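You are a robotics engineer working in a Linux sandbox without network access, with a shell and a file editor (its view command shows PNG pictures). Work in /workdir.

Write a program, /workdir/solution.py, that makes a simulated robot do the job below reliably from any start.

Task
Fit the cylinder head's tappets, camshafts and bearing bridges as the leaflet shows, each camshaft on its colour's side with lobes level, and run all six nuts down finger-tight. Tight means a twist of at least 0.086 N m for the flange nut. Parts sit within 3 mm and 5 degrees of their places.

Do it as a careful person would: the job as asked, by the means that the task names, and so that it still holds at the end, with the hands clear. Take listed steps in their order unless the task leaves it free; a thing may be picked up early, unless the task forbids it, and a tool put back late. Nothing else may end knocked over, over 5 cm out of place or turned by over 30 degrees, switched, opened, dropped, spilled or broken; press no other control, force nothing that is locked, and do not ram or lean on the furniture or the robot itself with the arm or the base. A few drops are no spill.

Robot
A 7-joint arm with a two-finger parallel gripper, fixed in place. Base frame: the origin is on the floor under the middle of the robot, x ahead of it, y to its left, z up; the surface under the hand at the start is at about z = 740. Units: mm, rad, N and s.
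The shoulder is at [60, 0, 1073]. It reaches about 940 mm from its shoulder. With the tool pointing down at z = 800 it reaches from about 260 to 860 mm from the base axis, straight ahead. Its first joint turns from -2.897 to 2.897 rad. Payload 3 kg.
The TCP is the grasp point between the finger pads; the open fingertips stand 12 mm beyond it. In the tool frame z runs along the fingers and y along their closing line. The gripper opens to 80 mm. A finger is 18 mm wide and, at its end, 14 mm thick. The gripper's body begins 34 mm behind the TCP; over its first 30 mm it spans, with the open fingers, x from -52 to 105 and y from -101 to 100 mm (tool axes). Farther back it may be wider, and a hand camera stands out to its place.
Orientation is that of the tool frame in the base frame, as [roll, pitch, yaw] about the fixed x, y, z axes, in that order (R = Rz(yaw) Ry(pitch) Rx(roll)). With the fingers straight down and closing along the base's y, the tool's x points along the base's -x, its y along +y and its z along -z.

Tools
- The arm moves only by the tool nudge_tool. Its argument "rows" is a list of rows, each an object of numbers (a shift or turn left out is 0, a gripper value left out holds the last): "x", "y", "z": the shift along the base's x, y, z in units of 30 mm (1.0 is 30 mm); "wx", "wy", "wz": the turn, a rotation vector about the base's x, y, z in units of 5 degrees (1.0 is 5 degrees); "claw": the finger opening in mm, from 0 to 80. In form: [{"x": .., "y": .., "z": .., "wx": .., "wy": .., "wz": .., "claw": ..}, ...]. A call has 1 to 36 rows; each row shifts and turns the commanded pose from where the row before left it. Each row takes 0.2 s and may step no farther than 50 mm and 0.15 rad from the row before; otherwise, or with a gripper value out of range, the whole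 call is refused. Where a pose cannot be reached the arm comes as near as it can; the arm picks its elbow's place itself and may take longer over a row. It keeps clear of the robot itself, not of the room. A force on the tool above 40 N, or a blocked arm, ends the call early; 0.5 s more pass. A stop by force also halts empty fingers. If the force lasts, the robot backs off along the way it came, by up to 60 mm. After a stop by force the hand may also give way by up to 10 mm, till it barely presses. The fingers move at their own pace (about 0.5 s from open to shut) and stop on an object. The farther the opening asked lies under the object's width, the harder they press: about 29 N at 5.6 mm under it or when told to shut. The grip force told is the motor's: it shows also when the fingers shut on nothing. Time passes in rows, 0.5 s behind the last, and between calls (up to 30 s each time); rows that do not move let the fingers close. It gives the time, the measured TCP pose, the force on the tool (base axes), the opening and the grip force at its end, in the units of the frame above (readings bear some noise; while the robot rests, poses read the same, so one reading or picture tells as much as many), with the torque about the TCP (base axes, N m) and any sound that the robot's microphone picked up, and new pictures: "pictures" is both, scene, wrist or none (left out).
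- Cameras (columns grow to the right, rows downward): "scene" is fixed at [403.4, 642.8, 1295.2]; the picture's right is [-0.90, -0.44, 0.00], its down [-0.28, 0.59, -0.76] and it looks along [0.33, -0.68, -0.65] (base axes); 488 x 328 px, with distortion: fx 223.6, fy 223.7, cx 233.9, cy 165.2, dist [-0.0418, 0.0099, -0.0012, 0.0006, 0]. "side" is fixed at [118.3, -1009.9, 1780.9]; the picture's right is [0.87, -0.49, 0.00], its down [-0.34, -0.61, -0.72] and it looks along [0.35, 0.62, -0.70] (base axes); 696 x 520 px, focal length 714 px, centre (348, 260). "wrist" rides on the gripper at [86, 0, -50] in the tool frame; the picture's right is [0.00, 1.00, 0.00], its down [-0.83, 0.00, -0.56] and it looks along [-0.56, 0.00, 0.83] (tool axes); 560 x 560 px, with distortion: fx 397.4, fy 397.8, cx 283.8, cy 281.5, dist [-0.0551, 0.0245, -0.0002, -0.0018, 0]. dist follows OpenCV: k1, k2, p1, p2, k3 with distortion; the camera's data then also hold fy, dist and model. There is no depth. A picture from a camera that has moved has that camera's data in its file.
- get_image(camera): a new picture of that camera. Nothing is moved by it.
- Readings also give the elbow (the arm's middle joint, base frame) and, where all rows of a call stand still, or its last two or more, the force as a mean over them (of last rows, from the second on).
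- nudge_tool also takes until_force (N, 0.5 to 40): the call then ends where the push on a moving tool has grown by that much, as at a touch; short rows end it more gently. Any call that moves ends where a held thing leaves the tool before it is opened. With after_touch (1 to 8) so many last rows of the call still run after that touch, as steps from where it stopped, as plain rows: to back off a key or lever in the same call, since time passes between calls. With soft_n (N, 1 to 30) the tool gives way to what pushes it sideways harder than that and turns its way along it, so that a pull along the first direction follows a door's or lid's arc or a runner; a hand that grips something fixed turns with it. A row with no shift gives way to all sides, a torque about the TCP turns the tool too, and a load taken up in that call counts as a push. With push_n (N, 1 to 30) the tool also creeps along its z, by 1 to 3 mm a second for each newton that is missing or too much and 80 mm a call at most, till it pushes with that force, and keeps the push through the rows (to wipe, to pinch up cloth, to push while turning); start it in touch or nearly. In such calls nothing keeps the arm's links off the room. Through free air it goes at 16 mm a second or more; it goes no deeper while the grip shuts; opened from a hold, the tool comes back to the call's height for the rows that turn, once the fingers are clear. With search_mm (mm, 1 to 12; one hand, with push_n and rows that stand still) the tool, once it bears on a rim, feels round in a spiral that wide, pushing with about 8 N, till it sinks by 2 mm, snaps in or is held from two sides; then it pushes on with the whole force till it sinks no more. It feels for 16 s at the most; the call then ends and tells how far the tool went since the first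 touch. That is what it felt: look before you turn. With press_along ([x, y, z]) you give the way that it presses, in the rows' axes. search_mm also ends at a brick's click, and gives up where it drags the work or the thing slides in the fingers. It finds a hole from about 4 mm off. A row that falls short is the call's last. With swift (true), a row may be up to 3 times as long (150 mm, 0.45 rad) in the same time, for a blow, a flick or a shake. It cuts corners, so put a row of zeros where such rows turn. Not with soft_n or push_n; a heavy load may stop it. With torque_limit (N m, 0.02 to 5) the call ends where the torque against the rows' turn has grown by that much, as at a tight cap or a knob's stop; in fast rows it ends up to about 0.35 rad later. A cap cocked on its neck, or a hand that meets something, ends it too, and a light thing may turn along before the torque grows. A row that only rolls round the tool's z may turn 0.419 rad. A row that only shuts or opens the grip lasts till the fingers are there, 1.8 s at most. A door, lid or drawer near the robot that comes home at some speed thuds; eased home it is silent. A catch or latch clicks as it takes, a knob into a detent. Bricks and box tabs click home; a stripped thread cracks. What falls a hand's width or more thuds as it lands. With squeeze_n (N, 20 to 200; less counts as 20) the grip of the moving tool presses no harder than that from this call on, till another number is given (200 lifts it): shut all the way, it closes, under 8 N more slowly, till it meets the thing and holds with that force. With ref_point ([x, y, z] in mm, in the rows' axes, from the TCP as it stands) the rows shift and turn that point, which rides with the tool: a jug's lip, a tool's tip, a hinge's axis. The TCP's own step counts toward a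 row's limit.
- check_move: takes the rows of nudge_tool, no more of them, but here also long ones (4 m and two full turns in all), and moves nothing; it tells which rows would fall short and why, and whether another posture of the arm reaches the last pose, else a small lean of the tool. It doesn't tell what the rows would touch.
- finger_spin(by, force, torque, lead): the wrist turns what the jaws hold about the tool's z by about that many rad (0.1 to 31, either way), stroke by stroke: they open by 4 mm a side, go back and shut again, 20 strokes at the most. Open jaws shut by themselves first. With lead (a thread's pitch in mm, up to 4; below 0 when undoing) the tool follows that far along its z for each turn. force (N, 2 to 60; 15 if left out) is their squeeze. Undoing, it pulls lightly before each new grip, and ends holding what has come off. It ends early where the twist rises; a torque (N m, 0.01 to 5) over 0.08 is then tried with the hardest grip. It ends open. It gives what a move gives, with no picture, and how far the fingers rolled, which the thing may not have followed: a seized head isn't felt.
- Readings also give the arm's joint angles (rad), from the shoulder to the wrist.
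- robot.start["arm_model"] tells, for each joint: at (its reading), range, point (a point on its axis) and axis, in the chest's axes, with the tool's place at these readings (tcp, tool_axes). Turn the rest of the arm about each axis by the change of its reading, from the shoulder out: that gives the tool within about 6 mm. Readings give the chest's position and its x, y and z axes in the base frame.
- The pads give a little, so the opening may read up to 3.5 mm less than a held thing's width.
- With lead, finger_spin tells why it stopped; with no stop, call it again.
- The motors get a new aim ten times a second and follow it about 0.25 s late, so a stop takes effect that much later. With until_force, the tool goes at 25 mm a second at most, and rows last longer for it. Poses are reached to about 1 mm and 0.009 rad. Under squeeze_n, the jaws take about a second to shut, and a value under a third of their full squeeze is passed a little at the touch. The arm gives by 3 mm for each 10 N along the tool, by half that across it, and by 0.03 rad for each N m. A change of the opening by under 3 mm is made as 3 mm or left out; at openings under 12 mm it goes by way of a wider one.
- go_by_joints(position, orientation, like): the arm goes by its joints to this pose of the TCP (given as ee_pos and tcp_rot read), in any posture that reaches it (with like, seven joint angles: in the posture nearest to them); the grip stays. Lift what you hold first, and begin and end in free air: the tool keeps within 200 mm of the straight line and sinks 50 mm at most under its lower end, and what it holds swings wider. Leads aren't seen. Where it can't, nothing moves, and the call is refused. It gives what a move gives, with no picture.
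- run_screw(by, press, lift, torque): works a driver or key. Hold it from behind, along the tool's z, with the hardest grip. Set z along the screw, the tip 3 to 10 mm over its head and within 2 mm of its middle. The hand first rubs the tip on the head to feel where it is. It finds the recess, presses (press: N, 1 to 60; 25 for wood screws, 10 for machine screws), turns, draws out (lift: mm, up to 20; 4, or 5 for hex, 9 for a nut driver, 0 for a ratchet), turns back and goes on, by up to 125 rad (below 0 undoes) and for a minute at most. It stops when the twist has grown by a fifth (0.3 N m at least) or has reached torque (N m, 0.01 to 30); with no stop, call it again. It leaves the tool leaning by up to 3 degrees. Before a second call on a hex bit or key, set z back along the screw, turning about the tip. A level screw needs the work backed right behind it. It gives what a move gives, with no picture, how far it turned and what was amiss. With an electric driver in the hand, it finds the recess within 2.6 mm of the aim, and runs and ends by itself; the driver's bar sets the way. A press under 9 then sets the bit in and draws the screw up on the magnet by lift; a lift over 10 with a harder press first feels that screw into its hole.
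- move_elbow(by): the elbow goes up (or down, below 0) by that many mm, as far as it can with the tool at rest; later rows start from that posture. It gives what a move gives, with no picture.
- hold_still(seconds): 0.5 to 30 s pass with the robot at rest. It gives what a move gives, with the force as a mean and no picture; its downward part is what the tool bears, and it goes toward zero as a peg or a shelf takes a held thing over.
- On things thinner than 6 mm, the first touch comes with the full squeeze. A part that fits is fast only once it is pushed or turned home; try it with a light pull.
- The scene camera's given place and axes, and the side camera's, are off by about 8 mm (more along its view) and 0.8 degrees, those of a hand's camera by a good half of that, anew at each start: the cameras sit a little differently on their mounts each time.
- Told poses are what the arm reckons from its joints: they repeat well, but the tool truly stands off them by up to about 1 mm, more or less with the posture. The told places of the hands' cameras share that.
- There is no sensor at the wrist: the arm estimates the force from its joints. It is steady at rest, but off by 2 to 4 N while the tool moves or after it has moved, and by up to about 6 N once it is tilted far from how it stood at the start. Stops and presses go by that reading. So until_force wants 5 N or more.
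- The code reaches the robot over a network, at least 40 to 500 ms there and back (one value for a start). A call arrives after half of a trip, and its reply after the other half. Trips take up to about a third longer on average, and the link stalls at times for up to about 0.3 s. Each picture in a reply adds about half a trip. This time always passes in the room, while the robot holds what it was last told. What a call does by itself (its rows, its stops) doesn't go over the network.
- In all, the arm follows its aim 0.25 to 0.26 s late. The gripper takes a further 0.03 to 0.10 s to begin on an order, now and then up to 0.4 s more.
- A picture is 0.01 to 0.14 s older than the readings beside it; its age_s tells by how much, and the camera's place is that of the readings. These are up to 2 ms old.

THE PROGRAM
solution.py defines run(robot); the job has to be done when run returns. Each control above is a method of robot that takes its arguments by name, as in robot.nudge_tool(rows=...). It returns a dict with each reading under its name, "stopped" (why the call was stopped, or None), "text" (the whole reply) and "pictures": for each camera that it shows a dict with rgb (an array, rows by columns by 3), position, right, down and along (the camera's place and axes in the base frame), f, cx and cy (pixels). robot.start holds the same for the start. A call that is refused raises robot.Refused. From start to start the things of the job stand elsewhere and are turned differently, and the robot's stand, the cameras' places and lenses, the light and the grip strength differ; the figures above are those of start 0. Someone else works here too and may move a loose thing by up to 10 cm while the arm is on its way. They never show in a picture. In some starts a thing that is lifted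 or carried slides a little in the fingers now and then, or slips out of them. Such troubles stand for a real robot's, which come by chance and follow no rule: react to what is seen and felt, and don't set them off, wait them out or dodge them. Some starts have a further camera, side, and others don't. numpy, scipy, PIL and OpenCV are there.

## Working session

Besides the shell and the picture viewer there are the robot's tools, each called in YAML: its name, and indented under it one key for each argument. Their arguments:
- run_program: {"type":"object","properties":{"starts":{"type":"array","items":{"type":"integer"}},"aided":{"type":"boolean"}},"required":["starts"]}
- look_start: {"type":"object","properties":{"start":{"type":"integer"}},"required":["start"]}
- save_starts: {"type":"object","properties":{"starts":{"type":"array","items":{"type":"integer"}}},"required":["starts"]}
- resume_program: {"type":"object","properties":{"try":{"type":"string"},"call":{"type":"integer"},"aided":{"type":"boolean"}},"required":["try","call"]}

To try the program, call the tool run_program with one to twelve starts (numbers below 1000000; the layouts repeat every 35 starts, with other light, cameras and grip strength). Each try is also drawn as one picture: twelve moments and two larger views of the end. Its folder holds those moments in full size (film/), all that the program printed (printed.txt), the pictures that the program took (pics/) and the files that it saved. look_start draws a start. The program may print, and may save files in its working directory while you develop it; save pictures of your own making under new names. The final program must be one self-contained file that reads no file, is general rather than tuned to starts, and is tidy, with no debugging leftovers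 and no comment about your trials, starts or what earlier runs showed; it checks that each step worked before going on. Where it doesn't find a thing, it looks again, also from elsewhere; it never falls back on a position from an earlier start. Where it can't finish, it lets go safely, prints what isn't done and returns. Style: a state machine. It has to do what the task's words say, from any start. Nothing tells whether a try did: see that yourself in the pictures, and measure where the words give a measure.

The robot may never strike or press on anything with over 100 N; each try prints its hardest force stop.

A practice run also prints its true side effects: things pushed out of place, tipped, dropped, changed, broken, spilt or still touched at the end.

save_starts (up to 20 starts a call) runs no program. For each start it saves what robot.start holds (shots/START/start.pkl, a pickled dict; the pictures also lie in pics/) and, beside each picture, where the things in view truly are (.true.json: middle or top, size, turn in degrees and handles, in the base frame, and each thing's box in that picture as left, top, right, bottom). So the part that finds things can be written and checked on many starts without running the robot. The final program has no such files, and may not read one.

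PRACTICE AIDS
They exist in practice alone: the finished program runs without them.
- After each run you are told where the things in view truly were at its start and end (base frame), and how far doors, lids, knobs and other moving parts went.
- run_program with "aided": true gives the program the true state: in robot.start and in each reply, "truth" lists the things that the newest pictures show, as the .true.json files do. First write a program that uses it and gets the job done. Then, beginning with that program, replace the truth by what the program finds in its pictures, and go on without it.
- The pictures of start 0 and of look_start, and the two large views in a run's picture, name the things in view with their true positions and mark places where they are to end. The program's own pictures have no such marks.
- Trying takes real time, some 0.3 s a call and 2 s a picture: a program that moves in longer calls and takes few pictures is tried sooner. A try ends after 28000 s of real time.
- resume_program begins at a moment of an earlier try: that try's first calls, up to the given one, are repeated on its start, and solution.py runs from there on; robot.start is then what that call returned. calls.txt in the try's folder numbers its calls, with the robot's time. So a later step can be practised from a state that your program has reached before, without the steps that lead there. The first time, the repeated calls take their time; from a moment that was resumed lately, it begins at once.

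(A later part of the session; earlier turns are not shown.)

View /workdir/pics/a.png

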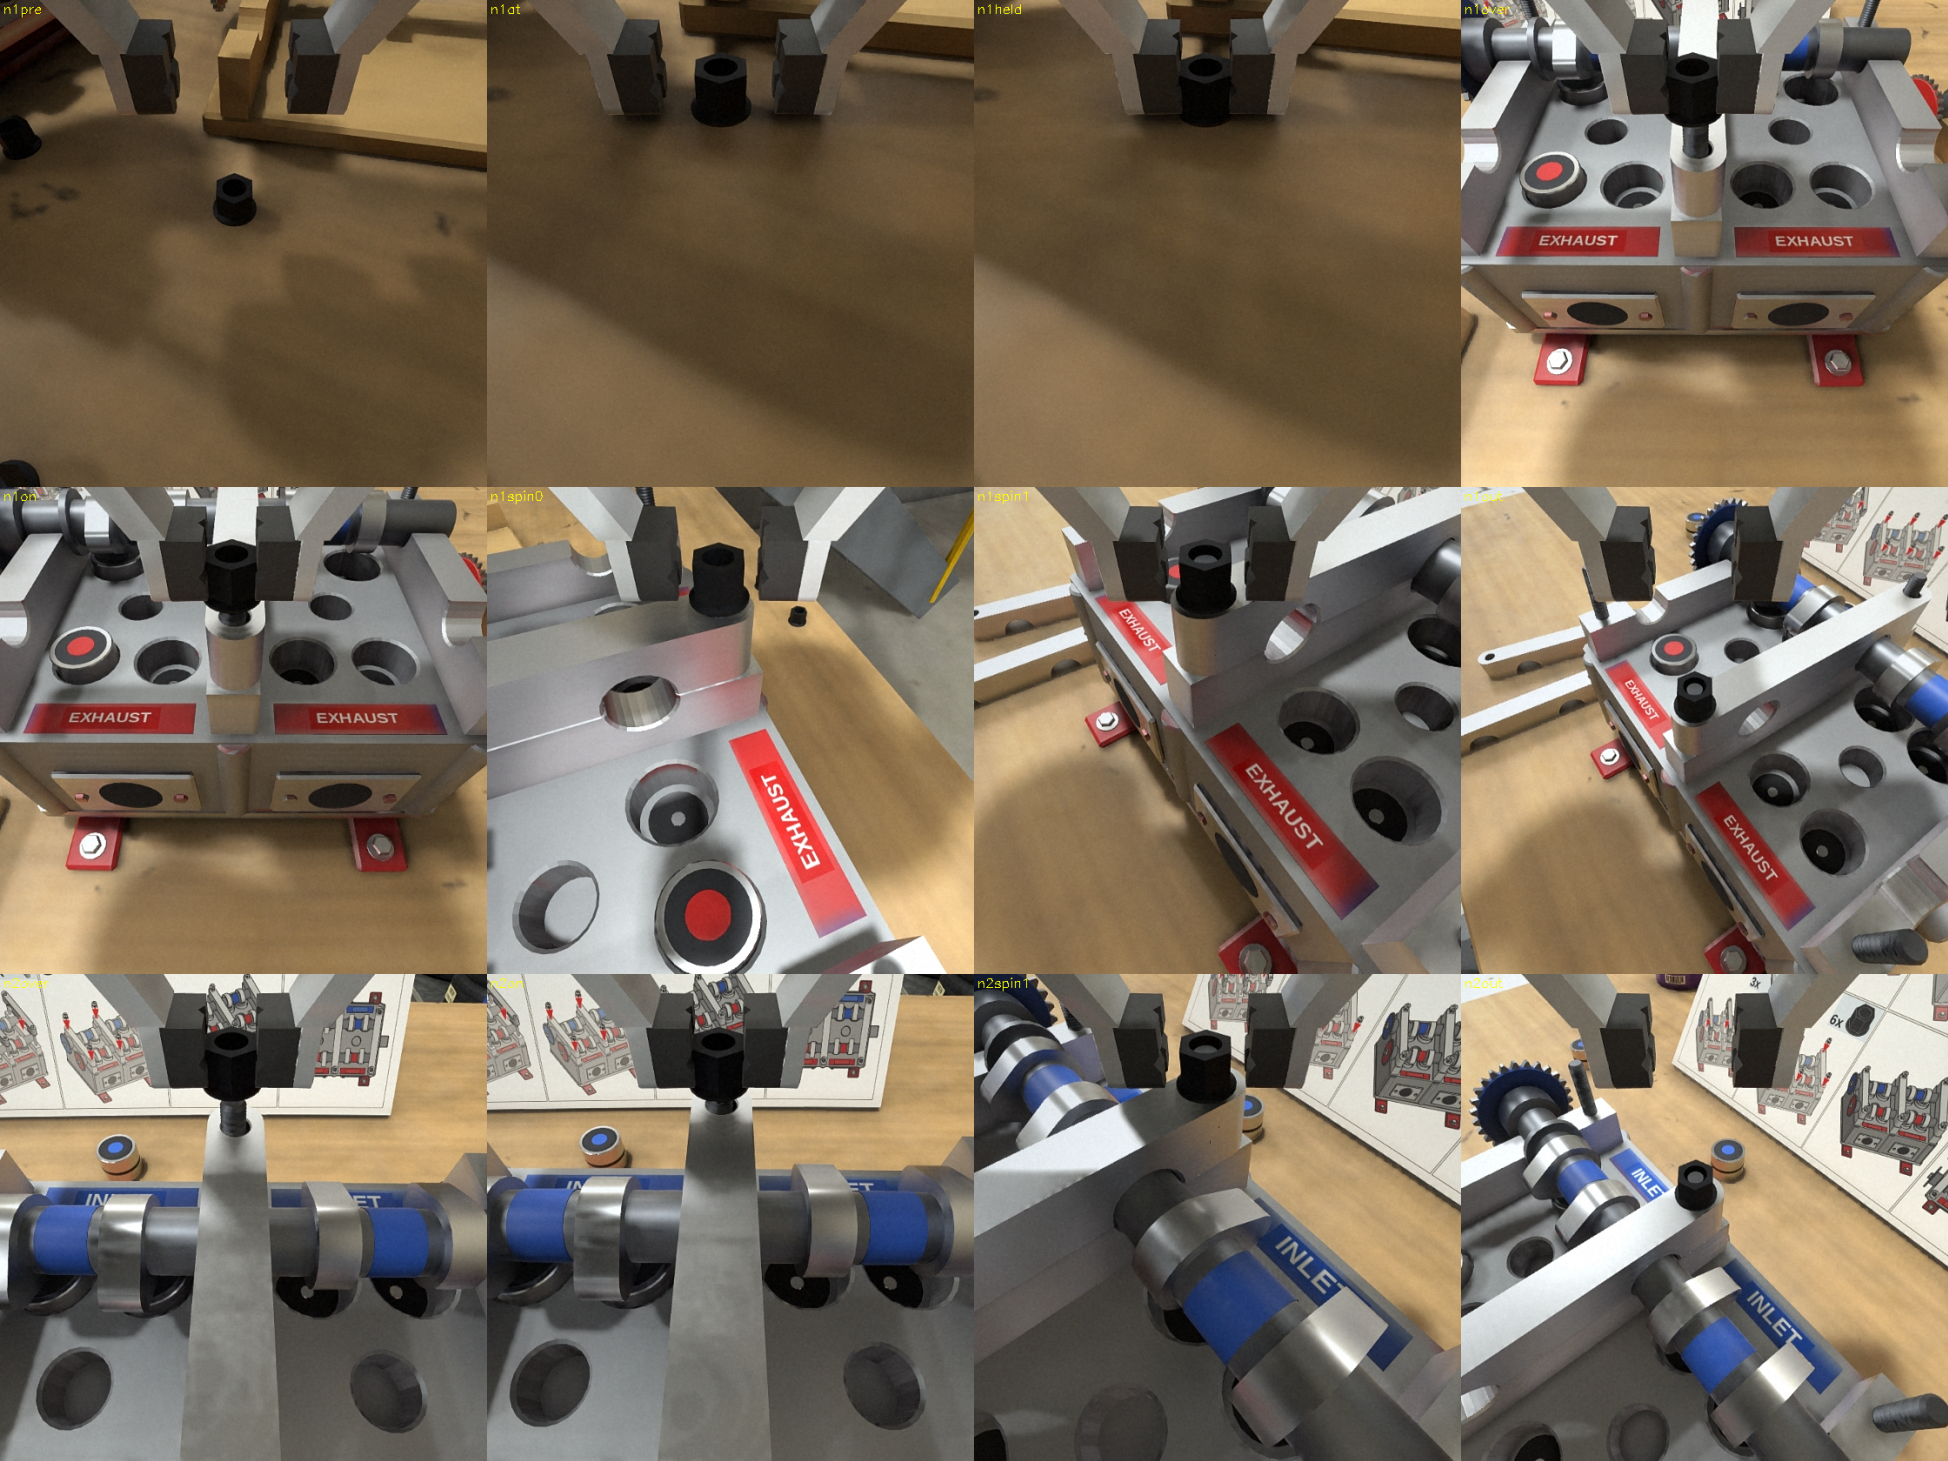

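```bash
cd /workdir; ls; ls dev runs; cat dev/base0.py; cat dev/vis0.py
```

```text
all.txt
dev
pics
runs
shots
solution.py
start0
dev:
base0.py
fithead.py
fitnut.py
fitparts.py
mont.py
ortho.py
par13.pkl
tri.py
vis0.py

runs:
003_start13
004_start13
005_start13
006_start13
007_start13
import numpy as np, pickle, time
from scipy.spatial.transform import Rotation as Rot

def down(yaw, lean=0.0):
    """tool pointing down; camera looks along direction yaw (rad); lean>0 turns the camera towards straight down"""
    return Rot.from_euler('z', yaw).as_matrix() @ Rot.from_euler('y', lean).as_matrix() @ np.diag([-1.0, 1.0, -1.0])

class Arm:
    def __init__(s, robot):
        s.r = robot; s.last = robot.start; s.log = []
        s.p = np.array(robot.start['ee_pos'], float); s.R = Rot.from_euler('xyz', robot.start['tcp_rot']).as_matrix()
    def meas(s):
        return np.array(s.last['ee_pos'], float), Rot.from_euler('xyz', s.last['tcp_rot']).as_matrix()
    def move(s, p, R=None, claw=None, step=45.0, still=0, verbose=True, **kw):
        p = np.array(p, float); R = s.R if R is None else R
        d = p - s.p; w = Rot.from_matrix(R @ s.R.T).as_rotvec()
        n = int(max(1, np.ceil(np.linalg.norm(d) / step), np.ceil(np.linalg.norm(w) / 0.14)))
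        row = dict(zip(('x', 'y', 'z', 'wx', 'wy', 'wz'), [float(v) for v in np.r_[d / n / 30, np.degrees(w) / n / 5]]))
        if claw is not None: row['claw'] = float(claw)
        rows = [row] * n + [{'x': 0.0}] * still
        pics = kw.pop('pictures', None)
        while rows:
            k2 = dict(kw)
            if pics and len(rows) <= 36: k2['pictures'] = pics
            s.last = s.r.nudge_tool(rows=rows[:36], **k2); rows = rows[36:]
            if s.last['stopped']: break
        s.p, s.R = p, R
        pm, Rm = s.meas()
        if s.last['stopped']: s.p, s.R = pm, Rm
        if verbose:
            print('to', p.round(1), 'err', (pm - p).round(2), np.degrees(Rot.from_matrix(Rm @ R.T).as_rotvec()).round(2), 'F', s.last['force'], 'w', s.last['gripper_width'], s.last['gripper_force'], 't', s.last['time'], 'stop', s.last['stopped'], 'q', s.last['joint angles'])
        return s.last
    def shot(s, tag=''):
        r = s.r.get_image(camera='wrist')
        s.log.append(dict(tag=tag, pic=r['pictures']['wrist'], p=s.meas()[0], R=s.meas()[1], w=s.last['gripper_width']))
        return r
    def save(s, name='log.pkl'):
        pickle.dump(s.log, open(name, 'wb'))
import numpy as np, cv2, pickle
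from scipy.spatial.transform import Rotation as Rot
np.set_printoptions(precision=2,suppress=True,linewidth=200)
def rotv(w): return Rot.from_rotvec(w).as_matrix()
def rotz(a):
    c,s=np.cos(a),np.sin(a); return np.array([[c,-s,0],[s,c,0],[0,0,1.]])
class Shot:
    def __init__(s,pic,width=80):
        s.rgb=pic['rgb']; s.img=cv2.GaussianBlur(np.sqrt(pic['rgb'].astype(np.float32)+8)*16,(0,0),0.6)
        s.f=np.array([pic['f'],pic.get('fy',pic['f'])]); s.c=np.array([pic['cx'],pic['cy']]); s.k=np.array(pic.get('dist',[0]*5),float)
        s.R0=Rot.from_matrix(np.array([pic['right'],pic['down'],pic['along']]).T).as_matrix(); s.t0=np.array(pic['position'],float)
        s.set(np.zeros(6))
    def set(s,cal,extra=None):
        s.R=s.R0@rotv(cal[3:]/1000); s.t=s.t0+s.R0@cal[:3]
        if extra is not None: s.R=rotv(extra[3:]/1000)@s.R; s.t=s.t+extra[:3]
    def project(s,P):
        Q=(P-s.t)@s.R; z=np.maximum(Q[...,2],1.0); x=np.clip(Q[...,0]/z,-1.3,1.3); y=np.clip(Q[...,1]/z,-1.3,1.3)
        k1,k2,p1,p2,k3=s.k; r=x*x+y*y; g=1+r*(k1+r*(k2+r*k3))
        return np.stack([x*g+2*p1*x*y+p2*(r+2*x*x),y*g+p1*(r+2*y*y)+2*p2*x*y],-1)*s.f+s.c
    def rays(s,px):
        K=np.array([[s.f[0],0,s.c[0]],[0,s.f[1],s.c[1]],[0,0,1]])
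        n=cv2.undistortPoints(np.asarray(px,float).reshape(-1,1,2),K,s.k)[:,0]
        return np.c_[n,np.ones(len(n))]@s.R.T
    def plane(s,px,z):
        d=s.rays(px); return s.t+d*((z-s.t[2])/d[:,2])[:,None]
    def sample(s,px,img=None):
        img=s.img if img is None else img
        from scipy.ndimage import map_coordinates
        return np.stack([map_coordinates(img[...,c],[px[...,1],px[...,0]],order=1,mode='nearest') for c in range(3)],-1)
def circle(c,r,n=24,e1=(1,0,0),e2=(0,1,0)):
    a=(np.arange(n)+.5)*2*np.pi/n; e1=np.array(e1,float);e2=np.array(e2,float)
    d=np.cos(a)[:,None]*e1+np.sin(a)[:,None]*e2; t=-np.sin(a)[:,None]*e1+np.cos(a)[:,None]*e2
    return np.array(c)+r*d,t
def line(a,b,n):
    a=np.array(a,float);b=np.array(b,float); f=(np.arange(n)+1)/(n+1)
    return a+f[:,None]*(b-a),np.tile((b-a)/np.linalg.norm(b-a),(n,1))
def sides(a,b,r,cam,n):
    a=np.array(a,float);b=np.array(b,float); ax=(b-a)/np.linalg.norm(b-a)
    v=cam-a; v=v-ax*(v@ax); D=np.linalg.norm(v); v/=D; w=np.cross(ax,v); c=r/D; sn=np.sqrt(max(1-c*c,0))
    p1,t1=line(a+r*(c*v+sn*w),b+r*(c*v+sn*w),n); p2,t2=line(b+r*(c*v-sn*w),a+r*(c*v-sn*w),n)
    return np.r_[p1,p2],np.r_[t1,t2]
def rect(u0,u1,v0,v1,z,nu,nv):
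    L=[line((u0,v0,z),(u1,v0,z),nu),line((u1,v0,z),(u1,v1,z),nv),line((u1,v1,z),(u0,v1,z),nu),line((u0,v1,z),(u0,v0,z),nv)]
    return np.concatenate([l[0] for l in L]),np.concatenate([l[1] for l in L])
def blocked(P,cam,lo,hi):
    d=cam-P; d=np.where(np.abs(d)<1e-9,1e-9,d); a=(np.array(lo)-P)/d; b=(np.array(hi)-P)/d
    t0=np.minimum(a,b).max(1); t1=np.maximum(a,b).min(1); return (t1>np.maximum(t0,0.004))&(t0<1)
def search(sh,px,nr,L,mind=6):
    o=np.arange(-L-1,L+1.01,0.5); prof=sh.sample(px[:,None]+o[None,:,None]*nr[:,None])
    g=np.linalg.norm(prof[:,2:]-prof[:,:-2],axis=2)/np.sqrt(3); o=o[1:-1]
    pk=(g[:,1:-1]>=g[:,:-2])&(g[:,1:-1]>g[:,2:]); sc=np.where(pk,g[:,1:-1]*np.exp(-0.5*(o[1:-1]/(0.7*L))**2),0)
    i=sc.argmax(1)+1; k=np.arange(len(px)); a,b,c=g[k,i-1],g[k,i],g[k,i+1]
    off=o[i]+0.5*0.5*(a-c)/np.minimum(a-2*b+c,-1e-6)
    return off,np.where((sc.max(1)>0)&(b>mind),b,0)
def fingermask(px): 
    u,v=px[:,0],px[:,1]
    return (u>4)&(u<555)&(v>4)&(v<555)&~((v>420)&((u<140)|(u>446)))
def draw(sh,sets,s=2.0):
    im=cv2.resize(np.ascontiguousarray(sh.rgb[...,::-1]),None,fx=s,fy=s,interpolation=cv2.INTER_CUBIC)
    for px,col in sets:
        for p in px: cv2.circle(im,tuple(int(v) for v in np.round(((p+.5)*s-.5)*16)),16,col,-1,cv2.LINE_AA,4)
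    return cv2.rotate(im,cv2.ROTATE_180)
def bundle(shots,model,par,free,Ls,prior=None,verbose=True,extra_sig=None):
    """model(par,cam)->P,T,vis,group"""
    keys=list(free); 
    if extra_sig:
        for i in range(len(shots)):
            for j in range(6): par.setdefault(f'e{i}_{j}',0.0)
    def setc(par,i):
        shots[i].set(np.array([par[f'c{j}'] for j in range(6)]),np.array([par.get(f'e{i}_{j}',0.) for j in range(6)]))
    allk=keys+([f'e{i}_{j}' for i in range(len(shots)) for j in range(6)] if extra_sig else [])
    for L in Ls:
        A=np.zeros((len(allk),)*2);b=np.zeros(len(allk));stats={};out=[]
        for i,sh in enumerate(shots):
            setc(par,i); P,T,vis,grp=model(par,sh.t); px=sh.project(P); t=sh.project(P+0.1*T)-px; t/=np.linalg.norm(t,axis=1)[:,None]+1e-9
            nr=np.c_[-t[:,1],t[:,0]]; vis=vis&fingermask(px); off,g=search(sh,px,nr,L)
            w=vis*(g>0)*np.minimum(g/20,1)/(1+(off/max(0.35,L/4))**2)
            J=np.zeros((len(P),len(allk)))
            for j,k in enumerate(allk):
                if k[0]=='e' and '_' in k and k[1].isdigit() and not k.startswith(f'e{i}_'): continue
                q=dict(par); h=1e-5 if k=='yaw' else 1e-2; q[k]+=h; setc(q,i)
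                J[:,j]=((sh.project(model(q,sh.t)[0])-px)*nr).sum(1)/h
            setc(par,i); A+=J.T@(J*w[:,None]); b+=J.T@(w*off); ok=vis&(g>0)
            for gname in set(grp): stats.setdefault(gname,[]).extend(off[ok&(grp==gname)])
            out.append((px[vis],(px+nr*off[:,None])[ok]))
        for j,k in enumerate(allk):
            if k not in keys: sg=extra_sig[int(k[-1])//3]; A[j,j]+=4/sg**2; b[j]-=4*par[k]/sg**2
        dx=np.linalg.solve(A+1e-3*np.eye(len(allk)),b)
        for k,d in zip(allk,dx): par[k]+=d
    for i in range(len(shots)): setc(par,i)
    if verbose:
        print({k:round(float(par[k]),4 if k=='yaw' else 2) for k in keys})
        print({str(g):(len(v),round(float(np.median(v)),2),round(float(np.median(np.abs(v))),2)) for g,v in stats.items() if len(v)})
        if extra_sig:
            for i in range(len(shots)): print(i,np.array([par[f'e{i}_{j}'] for j in range(6)]))
    return out
```

```bash
cd /workdir; cat dev/fithead.py dev/fitparts.py dev/fitnut.py dev/ortho.py dev/mont.py; cat solution.py | tail -60
```

```text
from vis0 import *
import mont
L={e['tag']:e for e in pickle.load(open('runs/004_start13/log.pkl','rb'))}
tags=['top','top2','h0','h45','h90','h135','h180','h90b','h0b','h-45','h-90','h-90b','hl','hr','up']
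shots=[Shot(L[t]['pic']) for t in tags]
def model(p,cam):
    R=rotz(p['yaw']); o=np.array([p['x'],p['y'],0]); c=(cam-o)@R; E=[]
    def add(g,pt,hole=None):
        v=np.ones(len(pt[0]),bool)
        if hole is not None:
            Q=pt[0]+(c-pt[0])*((p['deck']-pt[0][:,2])/(c[2]-pt[0][:,2]))[:,None]; v=np.hypot(Q[:,0]-hole[0],Q[:,1]-hole[1])<hole[2]-2
        E.append((pt[0],pt[1],v,np.array([g]*len(v))))
    for su in (-1,1):
        for u in (p['u1'],p['u2']):
            for v,r in ((p['vb'],p['rin']),(-p['vb'],p['rex'])):
                add('bore',circle((su*u,v,p['deck']),r,32))
                add('tip',circle((su*u,v,p['ztip']),p['rtip'],8),(su*u,v,r))
                add('ret',circle((su*u,v,p['zret']),p['rretin'] if v>0 else p['rretex'],20),(su*u,v,r))
        add('plug',circle((su*p['up'],0,p['deck']),p['rp'],24))
        for sv in (-1,1):
            add('label',rect(su*p['ul']-p['lu'],su*p['ul']+p['lu'],sv*p['vl']-p['lv'],sv*p['vl']+p['lv'],p['zl'],12,3))
    for k in (-1,0,1):
        u=k*p['uw']
        add('wall',rect(u-p['ww'],u+p['ww'],-p['v1'],p['v1'],p['top'],4,10))
        add('wall',rect(u-p['ww'],u+p['ww'],p['v2'],p['v3'],p['top'],4,5))
        add('wall',rect(u-p['ww'],u+p['ww'],-p['v3'],-p['v2'],p['top'],4,5))
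        for sv in (-1,1):
            add('stud',sides((u,sv*p['vs'],p['top']+2),(u,sv*p['vs'],p['zs']-1),p['rs'],c,8))
            add('studtop',circle((u,sv*p['vs'],p['zs']),p['rst'],12))
    P,T,V,G=[np.concatenate([e[i] for e in E]) for i in range(4)]
    for k in (-1,0,1):
        u=k*p['uw']; V&=~(blocked(P,c,(u-p['ww']-1,-p['v3'],800),(u+p['ww']+1,p['v3'],p['top']+1))&(P[:,2]<p['top']-1))
        for sv in (-1,1): V&=~(blocked(P,c,(u-5,sv*p['vs']-5,860),(u+5,sv*p['vs']+5,p['zs']+1))&(P[:,2]<p['top']+1))
    return P@R.T+o,T@R.T,V,G
par=dict(x=575,y=-98.3,yaw=-np.pi/2,deck=841,u1=31,u2=69,vb=40,rin=17,rex=15,ztip=826,rtip=3,zret=824,rretin=14,rretex=12,up=50,rp=12,ul=50,lu=35,vl=75,lv=7.5,zl=841,uw=100,ww=9,v1=29,v2=51,v3=81,top=868,vs=69,zs=900,rs=4,rst=3.6,c0=0,c1=0,c2=0,c3=0,c4=0,c5=0)
cal=[f'c{j}' for j in range(6)]
bundle(shots,model,par,['x','y','yaw','deck','top','zs','zl']+cal,[10,8,8,6,6,4])
out=bundle(shots,model,par,[k for k in par if k[0]!='e'],[5,4,3,3,2,2])
out=bundle(shots,model,par,[k for k in par if k[0]!='e'],[3,2,2,1.5,1.5],extra_sig=(0.5,1.0))
pickle.dump(par,open('dev/par13.pkl','wb'))
mont.mont([draw(shots[i],[(out[i][0],(0,255,0))],1.7) for i in (1,4,9,12)],2,'pics/a.png')
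from vis0 import *
import mont
L={e['tag']:e for e in pickle.load(open('runs/004_start13/log.pkl','rb'))}
P0=pickle.load(open('dev/par13.pkl','rb')); cal={f'c{j}':P0[f'c{j}'] for j in range(6)}
def pack(E,R,o):
    P,T,V,G=[np.concatenate([e[i] for e in E]) for i in range(4)]
    return P@R.T+o,T@R.T,V,G
def adder(E):
    def add(g,pt,v=None):
        E.append((pt[0],pt[1],np.ones(len(pt[0]),bool) if v is None else v,np.array([g]*len(pt[0]))))
    return add
def tappet(p,cam):
    o=np.array([p['x'],p['y'],0]); c=cam-o; E=[]; add=adder(E)
    add('dot',circle((0,0,p['z']),p['r0'],24)); add('shim',circle((0,0,p['z']),p['r1'],32)); add('rim',circle((0,0,p['z2']),p['r2'],32))
    add('side',sides((0,0,742),(0,0,764),p['r3'],c,8))
    for k in ('g0','g1'):
        pt=circle((0,0,p[k]),p['r3'],32); add(k,pt,(pt[0][:,:2]@c[:2])/p['r3']>0.4*np.linalg.norm(c))
    return pack(E,np.eye(3),o)
def crop(sh,P,out,s=5,w=55):
    c=sh.project(np.array(P,float)); im=draw(sh,[(out,(0,255,0))],s); x,y=((559-c)*s).astype(int); im=cv2.copyMakeBorder(im,w*s,w*s,w*s,w*s,0); return im[y:y+2*w*s,x:x+2*w*s]
ims=[]
for xy,r,tags in (((599,253),14,['tap','parts','bridge2','h90']),((757,-3),16,['hl','top2','h90','h0b','h45','h135','h90b']),((611,105),14,['hl','top2','h-45','h0b','parts']),((498,226),16,['tap','bridge2','bridge','parts'])):
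    shots=[Shot(L[t]['pic']) for t in tags]
    par=dict(cal,x=xy[0],y=xy[1],z=766,z2=765.5,r0=r*0.4,r1=r*0.82,r2=r,r3=r,g0=751,g1=754)
    bundle(shots,tappet,par,['x','y'],[3,2],verbose=False)
    out=bundle(shots,tappet,par,[k for k in par if k[0]!='c'],[3,2,2,1.5]); ims.append(crop(shots[0],(*xy,760),out[0][0]))
def bridge(p,cam):
    R=rotz(p['yaw']); o=np.array([p['x'],p['y'],0]); c=(cam-o)@R; E=[]; add=adder(E)
    for s in (-1,1):
        add('hole',circle((0,s*p['vh'],p['z']),p['rh'],20)); add('side',line((s*p['w'],-s*68,p['z']),(s*p['w'],s*68,p['z']),30))
        pt=circle((0,s*p['ve'],p['z']),p['w'],24); add('end',pt,s*pt[0][:,1]>p['ve'])
    return pack(E,R,o)
for xy,yaw,tags in (((462,289),-92,['bridge','bridge2','parts','h90']),((437,66),-94,['top2','top','parts','h0b','hl'])):
    shots=[Shot(L[t]['pic']) for t in tags]
    par=dict(cal,x=xy[0],y=xy[1],yaw=np.radians(yaw),z=762,vh=69,rh=4.6,w=9,ve=71)
    bundle(shots,bridge,par,['x','y','yaw'],[4,3],verbose=False)
    out=bundle(shots,bridge,par,[k for k in par if k[0]!='c'],[4,3,2,2,1.5]); ims.append(crop(shots[0],(xy[0]-60,xy[1],760),out[0][0]))
def camsh(p,cam):
    R=rotz(p['yaw']); o=np.array([p['x'],p['y'],p['z']]); c=(cam-o)@R; E=[]; add=adder(E)
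    for a,b in ((-110,-90),(-24,24),(76,111)): add('shaft',sides((a,0,0),(b,0,0),p['r'],c,10))
    def ring(g,u,r):
        pt=circle((u,0,0),r,32,(0,1,0),(0,0,1)); add(g,pt,(pt[0][:,1:]@c[1:])/r/np.linalg.norm(c[1:])>0.3)
    for s in (-1,1):
        add('band',sides((s*50-7,0,0),(s*50+7,0,0),p['rb'],c,6))
        for e in (-1,1): ring('bandend',s*50+e*p['wb'],p['rb'])
    ring('end',p['ue'],p['r']); ring('col',p['uc0'],p['rc']); ring('col',p['uc1'],p['rc']); ring('hub',p['uh'],p['rh']); add('hubs',sides((-124,0,0),(-112,0,0),p['rh'],c,6))
    for u in (-69,-31,31,69):
        sg=np.sign(u)
        for e in (-1,1):
            pt=circle((u+e*p['wl'],0,0),p['rl'],32,(0,1,0),(0,0,1)); add('lobe',pt,((pt[0][:,1:]@c[1:])/p['rl']/np.linalg.norm(c[1:])>0.3)&(sg*pt[0][:,1]<0))
        pt=sides((u-5,0,0),(u+5,0,0),p['rl'],c,4); add('base',pt,sg*pt[0][:,1]<0)
        pt=sides((u-5,sg*p['vn'],0),(u+5,sg*p['vn'],0),6,c,4); add('nose',pt,sg*pt[0][:,1]>p['vn'])
    return pack(E,R,o)
shots=[Shot(L[t]['pic']) for t in ['camtop','cam0','cam90','camL','camR','cam-90']]
for xy in ((634,-415),(705,-397)):
    par=dict(cal,x=xy[0]+2.9,y=xy[1]-11.6,z=781,yaw=np.radians(-76),r=10.5,rb=10.8,wb=8,ue=112,uc0=-89,uc1=-85,rc=15,uh=-111,rh=15,wl=6,rl=14,vn=16)
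    bundle(shots,camsh,par,['x','y','yaw','z'],[4,3],verbose=False)
    out=bundle(shots,camsh,par,[k for k in par if k[0]!='c'],[4,3,2,2,1.5]); ims.append(crop(shots[4],(*xy,781),out[4][0],2,137)); ims[-1]=cv2.resize(ims[-1],(550,550))
mont.mont(ims,4,'pics/a.png',0.85)
from vis0 import *
import mont
L={e['tag']:e for e in pickle.load(open('runs/004_start13/log.pkl','rb'))}
P0=pickle.load(open('dev/par13.pkl','rb')); cal={f'c{j}':P0[f'c{j}'] for j in range(6)}
def nut(p,cam):
    R=rotz(p['yaw']); o=np.array([p['x'],p['y'],0]); c=(cam-o)@R; E=[]
    def add(g,pt,v=None): E.append((pt[0],pt[1],np.ones(len(pt[0]),bool) if v is None else v,np.array([g]*len(pt[0]))))
    a=np.arange(7)*np.pi/3; V=np.c_[np.cos(a),np.sin(a)]*p['rc']
    for i in range(6): add('hex',line((*V[i],p['z']),(*V[i+1],p['z']),5))
    add('hole',circle((0,0,p['z']),p['rh'],16))
    pt=circle((0,0,740),p['rf'],32); add('fl',pt,pt[0][:,:2]@c[:2]/p['rf']/np.linalg.norm(c[:2])>0.2)
    pt=circle((0,0,p['zf']),p['rf'],32); k=pt[0][:,:2]@c[:2]/p['rf']/np.linalg.norm(c[:2]); add('fl2',pt,(k<0.1)&(k>-0.3))
    P,T,V,G=[np.concatenate([e[i] for e in E]) for i in range(4)]
    return P@R.T+o,T@R.T,V,G
def crop(sh,P,out,s=8,w=35):
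    c=sh.project(np.array(P,float)); sh.rgb=(255*(sh.rgb/255.)**0.5).astype(np.uint8); im=draw(sh,[(out,(0,255,0))],s); x,y=((559-c)*s).astype(int); im=cv2.copyMakeBorder(im,w*s,w*s,w*s,w*s,0); return im[y:y+2*w*s,x:x+2*w*s]
ims=[]
for xy,yaw,tags in (((542.5,-354.3),-66,['nut','nut2','camL','cam0','camR']),((434.5,-289.3),-68,['nut','nut2','nuts','top2'])):
    shots=[Shot(L[t]['pic']) for t in tags]
    for y0 in (0,30):
        par=dict(cal,x=xy[0],y=xy[1],yaw=np.radians(yaw+y0),z=752,rc=7.5,rh=4,rf=8.5,zf=742)
        bundle(shots,nut,par,['x','y','yaw'],[3,2],verbose=False)
        out=bundle(shots,nut,par,[k for k in par if k[0]!='c'],[3,2,2,1.5]); print(np.degrees(par['yaw'])%60, yaw%60)
    for i in range(3): ims.append(crop(shots[i],(*xy,746),out[i][0]))
mont.mont(ims,3,'pics/a.png',0.8)
from vis0 import *
def ortho(sh,o,e1,e2,r1,r2,s=4,grid=10):
    a=np.arange(r1[0],r1[1],1/s); b=np.arange(r2[1],r2[0],-1/s)
    P=np.array(o,float)+a[None,:,None]*np.array(e1)+b[:,None,None]*np.array(e2)
    px=sh.project(P).astype(np.float32)
    im=cv2.remap(np.ascontiguousarray(sh.rgb[...,::-1]),px[...,0],px[...,1],cv2.INTER_CUBIC)
    im=(255*(im/255.)**0.6).astype(np.uint8)
    for g in range(int(np.ceil(r1[0]/grid))*grid,int(r1[1]),grid):
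        x=int((g-r1[0])*s); cv2.line(im,(x,0),(x,10),(0,255,255),1); cv2.putText(im,str(g),(x-10,22),0,0.35,(0,255,255),1)
        for h in range(int(np.ceil(r2[0]/grid))*grid,int(r2[1]),grid): cv2.circle(im,(x,int((r2[1]-h)*s)),1,(0,255,0),-1)
    return im
if __name__=='__main__':
    L={e['tag']:e for e in pickle.load(open('runs/004_start13/log.pkl','rb'))}
    par=pickle.load(open('dev/par13.pkl','rb')); cal=np.array([par[f'c{j}'] for j in range(6)])
    R=rotz(np.radians(-76)); ims=[]
    for t in ('camtop','camL','camR','cam0'):
        sh=Shot(L[t]['pic']); sh.set(cal); print(t,(sh.t-[634,-415,781])@R)
        ims.append(ortho(sh,(634,-415,781),R[:,0],R[:,1],(-140,140),(-35,35),6))
    cv2.imwrite('pics/a.png',np.vstack(ims))
import cv2,numpy as np,pickle,sys
def mont(ims,nc,out,scale=1.0):
    ims=[cv2.resize(i,None,fx=scale,fy=scale,interpolation=cv2.INTER_CUBIC if scale>1 else cv2.INTER_AREA) for i in ims]
    while len(ims)%nc: ims.append(np.zeros_like(ims[0]))
    cv2.imwrite(out,np.vstack([np.hstack(ims[r*nc:(r+1)*nc]) for r in range(len(ims)//nc)]))
if __name__=='__main__':
    L=pickle.load(open(sys.argv[1],'rb')); tags=sys.argv[4:]
    ims=[]
    for t in tags:
        for e in L:
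            if e['tag']==t:
                im=cv2.rotate(np.ascontiguousarray(e['pic']['rgb'][...,::-1]),cv2.ROTATE_180); cv2.putText(im,t,(3,15),0,0.5,(0,255,255),1); ims.append(im)
    mont(ims,int(sys.argv[2]),'pics/a.png',float(sys.argv[3]))
import numpy as np, pickle, time
from scipy.spatial.transform import Rotation as Rot

def down(yaw, lean=0.0):
    """tool pointing down; camera looks along direction yaw (rad); lean>0 turns the camera towards straight down"""
    return Rot.from_euler('z', yaw).as_matrix() @ Rot.from_euler('y', lean).as_matrix() @ np.diag([-1.0, 1.0, -1.0])

class Arm:
    def __init__(s, robot):
        s.r = robot; s.last = robot.start; s.log = []
        s.p = np.array(robot.start['ee_pos'], float); s.R = Rot.from_euler('xyz', robot.start['tcp_rot']).as_matrix()
    def meas(s):
        return np.array(s.last['ee_pos'], float), Rot.from_euler('xyz', s.last['tcp_rot']).as_matrix()
    def move(s, p, R=None, claw=None, step=45.0, still=0, verbose=True, **kw):
        p = np.array(p, float); R = s.R if R is None else R
        d = p - s.p; w = Rot.from_matrix(R @ s.R.T).as_rotvec()
        n = int(max(1, np.ceil(np.linalg.norm(d) / step), np.ceil(np.linalg.norm(w) / 0.14)))
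        row = dict(zip(('x', 'y', 'z', 'wx', 'wy', 'wz'), [float(v) for v in np.r_[d / n / 30, np.degrees(w) / n / 5]]))
        if claw is not None: row['claw'] = float(claw)
        rows = [row] * n + [{'x': 0.0}] * still
        pics = kw.pop('pictures', None)
        while rows:
            k2 = dict(kw)
            if pics and len(rows) <= 36: k2['pictures'] = pics
            s.last = s.r.nudge_tool(rows=rows[:36], **k2); rows = rows[36:]
            if s.last['stopped']: break
        s.p, s.R = p, R
        pm, Rm = s.meas()
        if s.last['stopped']: s.p, s.R = pm, Rm
        if verbose:
            print('to', p.round(1), 'err', (pm - p).round(2), np.degrees(Rot.from_matrix(Rm @ R.T).as_rotvec()).round(2), 'F', s.last['force'], 'w', s.last['gripper_width'], s.last['gripper_force'], 't', s.last['time'], 'stop', s.last['stopped'], 'q', s.last['joint angles'])
        return s.last
    def shot(s, tag=''):
        r = s.r.get_image(camera='wrist')
        s.log.append(dict(tag=tag, pic=r['pictures']['wrist'], p=s.meas()[0], R=s.meas()[1], w=s.last['gripper_width']))
        return r
    def save(s, name='log.pkl'):
        pickle.dump(s.log, open(name, 'wb'))

def short(r): return {k: r[k] for k in r if k not in ('text', 'pictures', 'chest position', 'chest axes', 'elbow', 'joint angles')}
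def run(robot):
    np.set_printoptions(precision=2, suppress=True, linewidth=220)
    a = Arm(robot)
    H = np.array([574.7, -100.15])
    def hd(u, v, z): return np.array([H[0] + v, H[1] - u, z])
    def grip(c, **kw):
        a.last = robot.nudge_tool(rows=[{'claw': c}], **kw); print('grip', c, a.last['gripper_width'], a.last['gripper_force'])
    def nut(xy, yaw, u, v, tag, off, torque):
        R = down(np.radians(yaw))
        a.move([*xy, 960], R, claw=30); a.move([*xy, 800]); a.shot(tag + 'pre'); a.move([*xy, 754.5], step=15); a.shot(tag + 'at')
        grip(0); a.shot(tag + 'held'); a.move([*xy, 940], step=30)
        a.move(hd(u + off[0], v + off[1], 940), down(0)); a.move(hd(u + off[0], v + off[1], 916), step=15, still=1); a.shot(tag + 'over')
        a.move(hd(u + off[0], v + off[1], 900), step=2, until_force=6); print(short(a.last)); a.shot(tag + 'on')
        for k in range(4):
            a.last = robot.finger_spin(by=31, force=20, torque=torque, lead=1.25); print(a.last['text']); a.p, a.R = a.meas(); a.shot(tag + 'spin%d' % k)
            if 'twist' in a.last['text'] and k > 0: break
        a.move(a.p + [0, 0, 50], step=20); a.shot(tag + 'out')
    nut((542.96, -353.93), 24, 0, -69, 'n1', (0, 0), 0.15)
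    nut((435.1, -289.13), 21.6, 0, 69, 'n2', (0, 1.0), 0.15)
    a.save()
```

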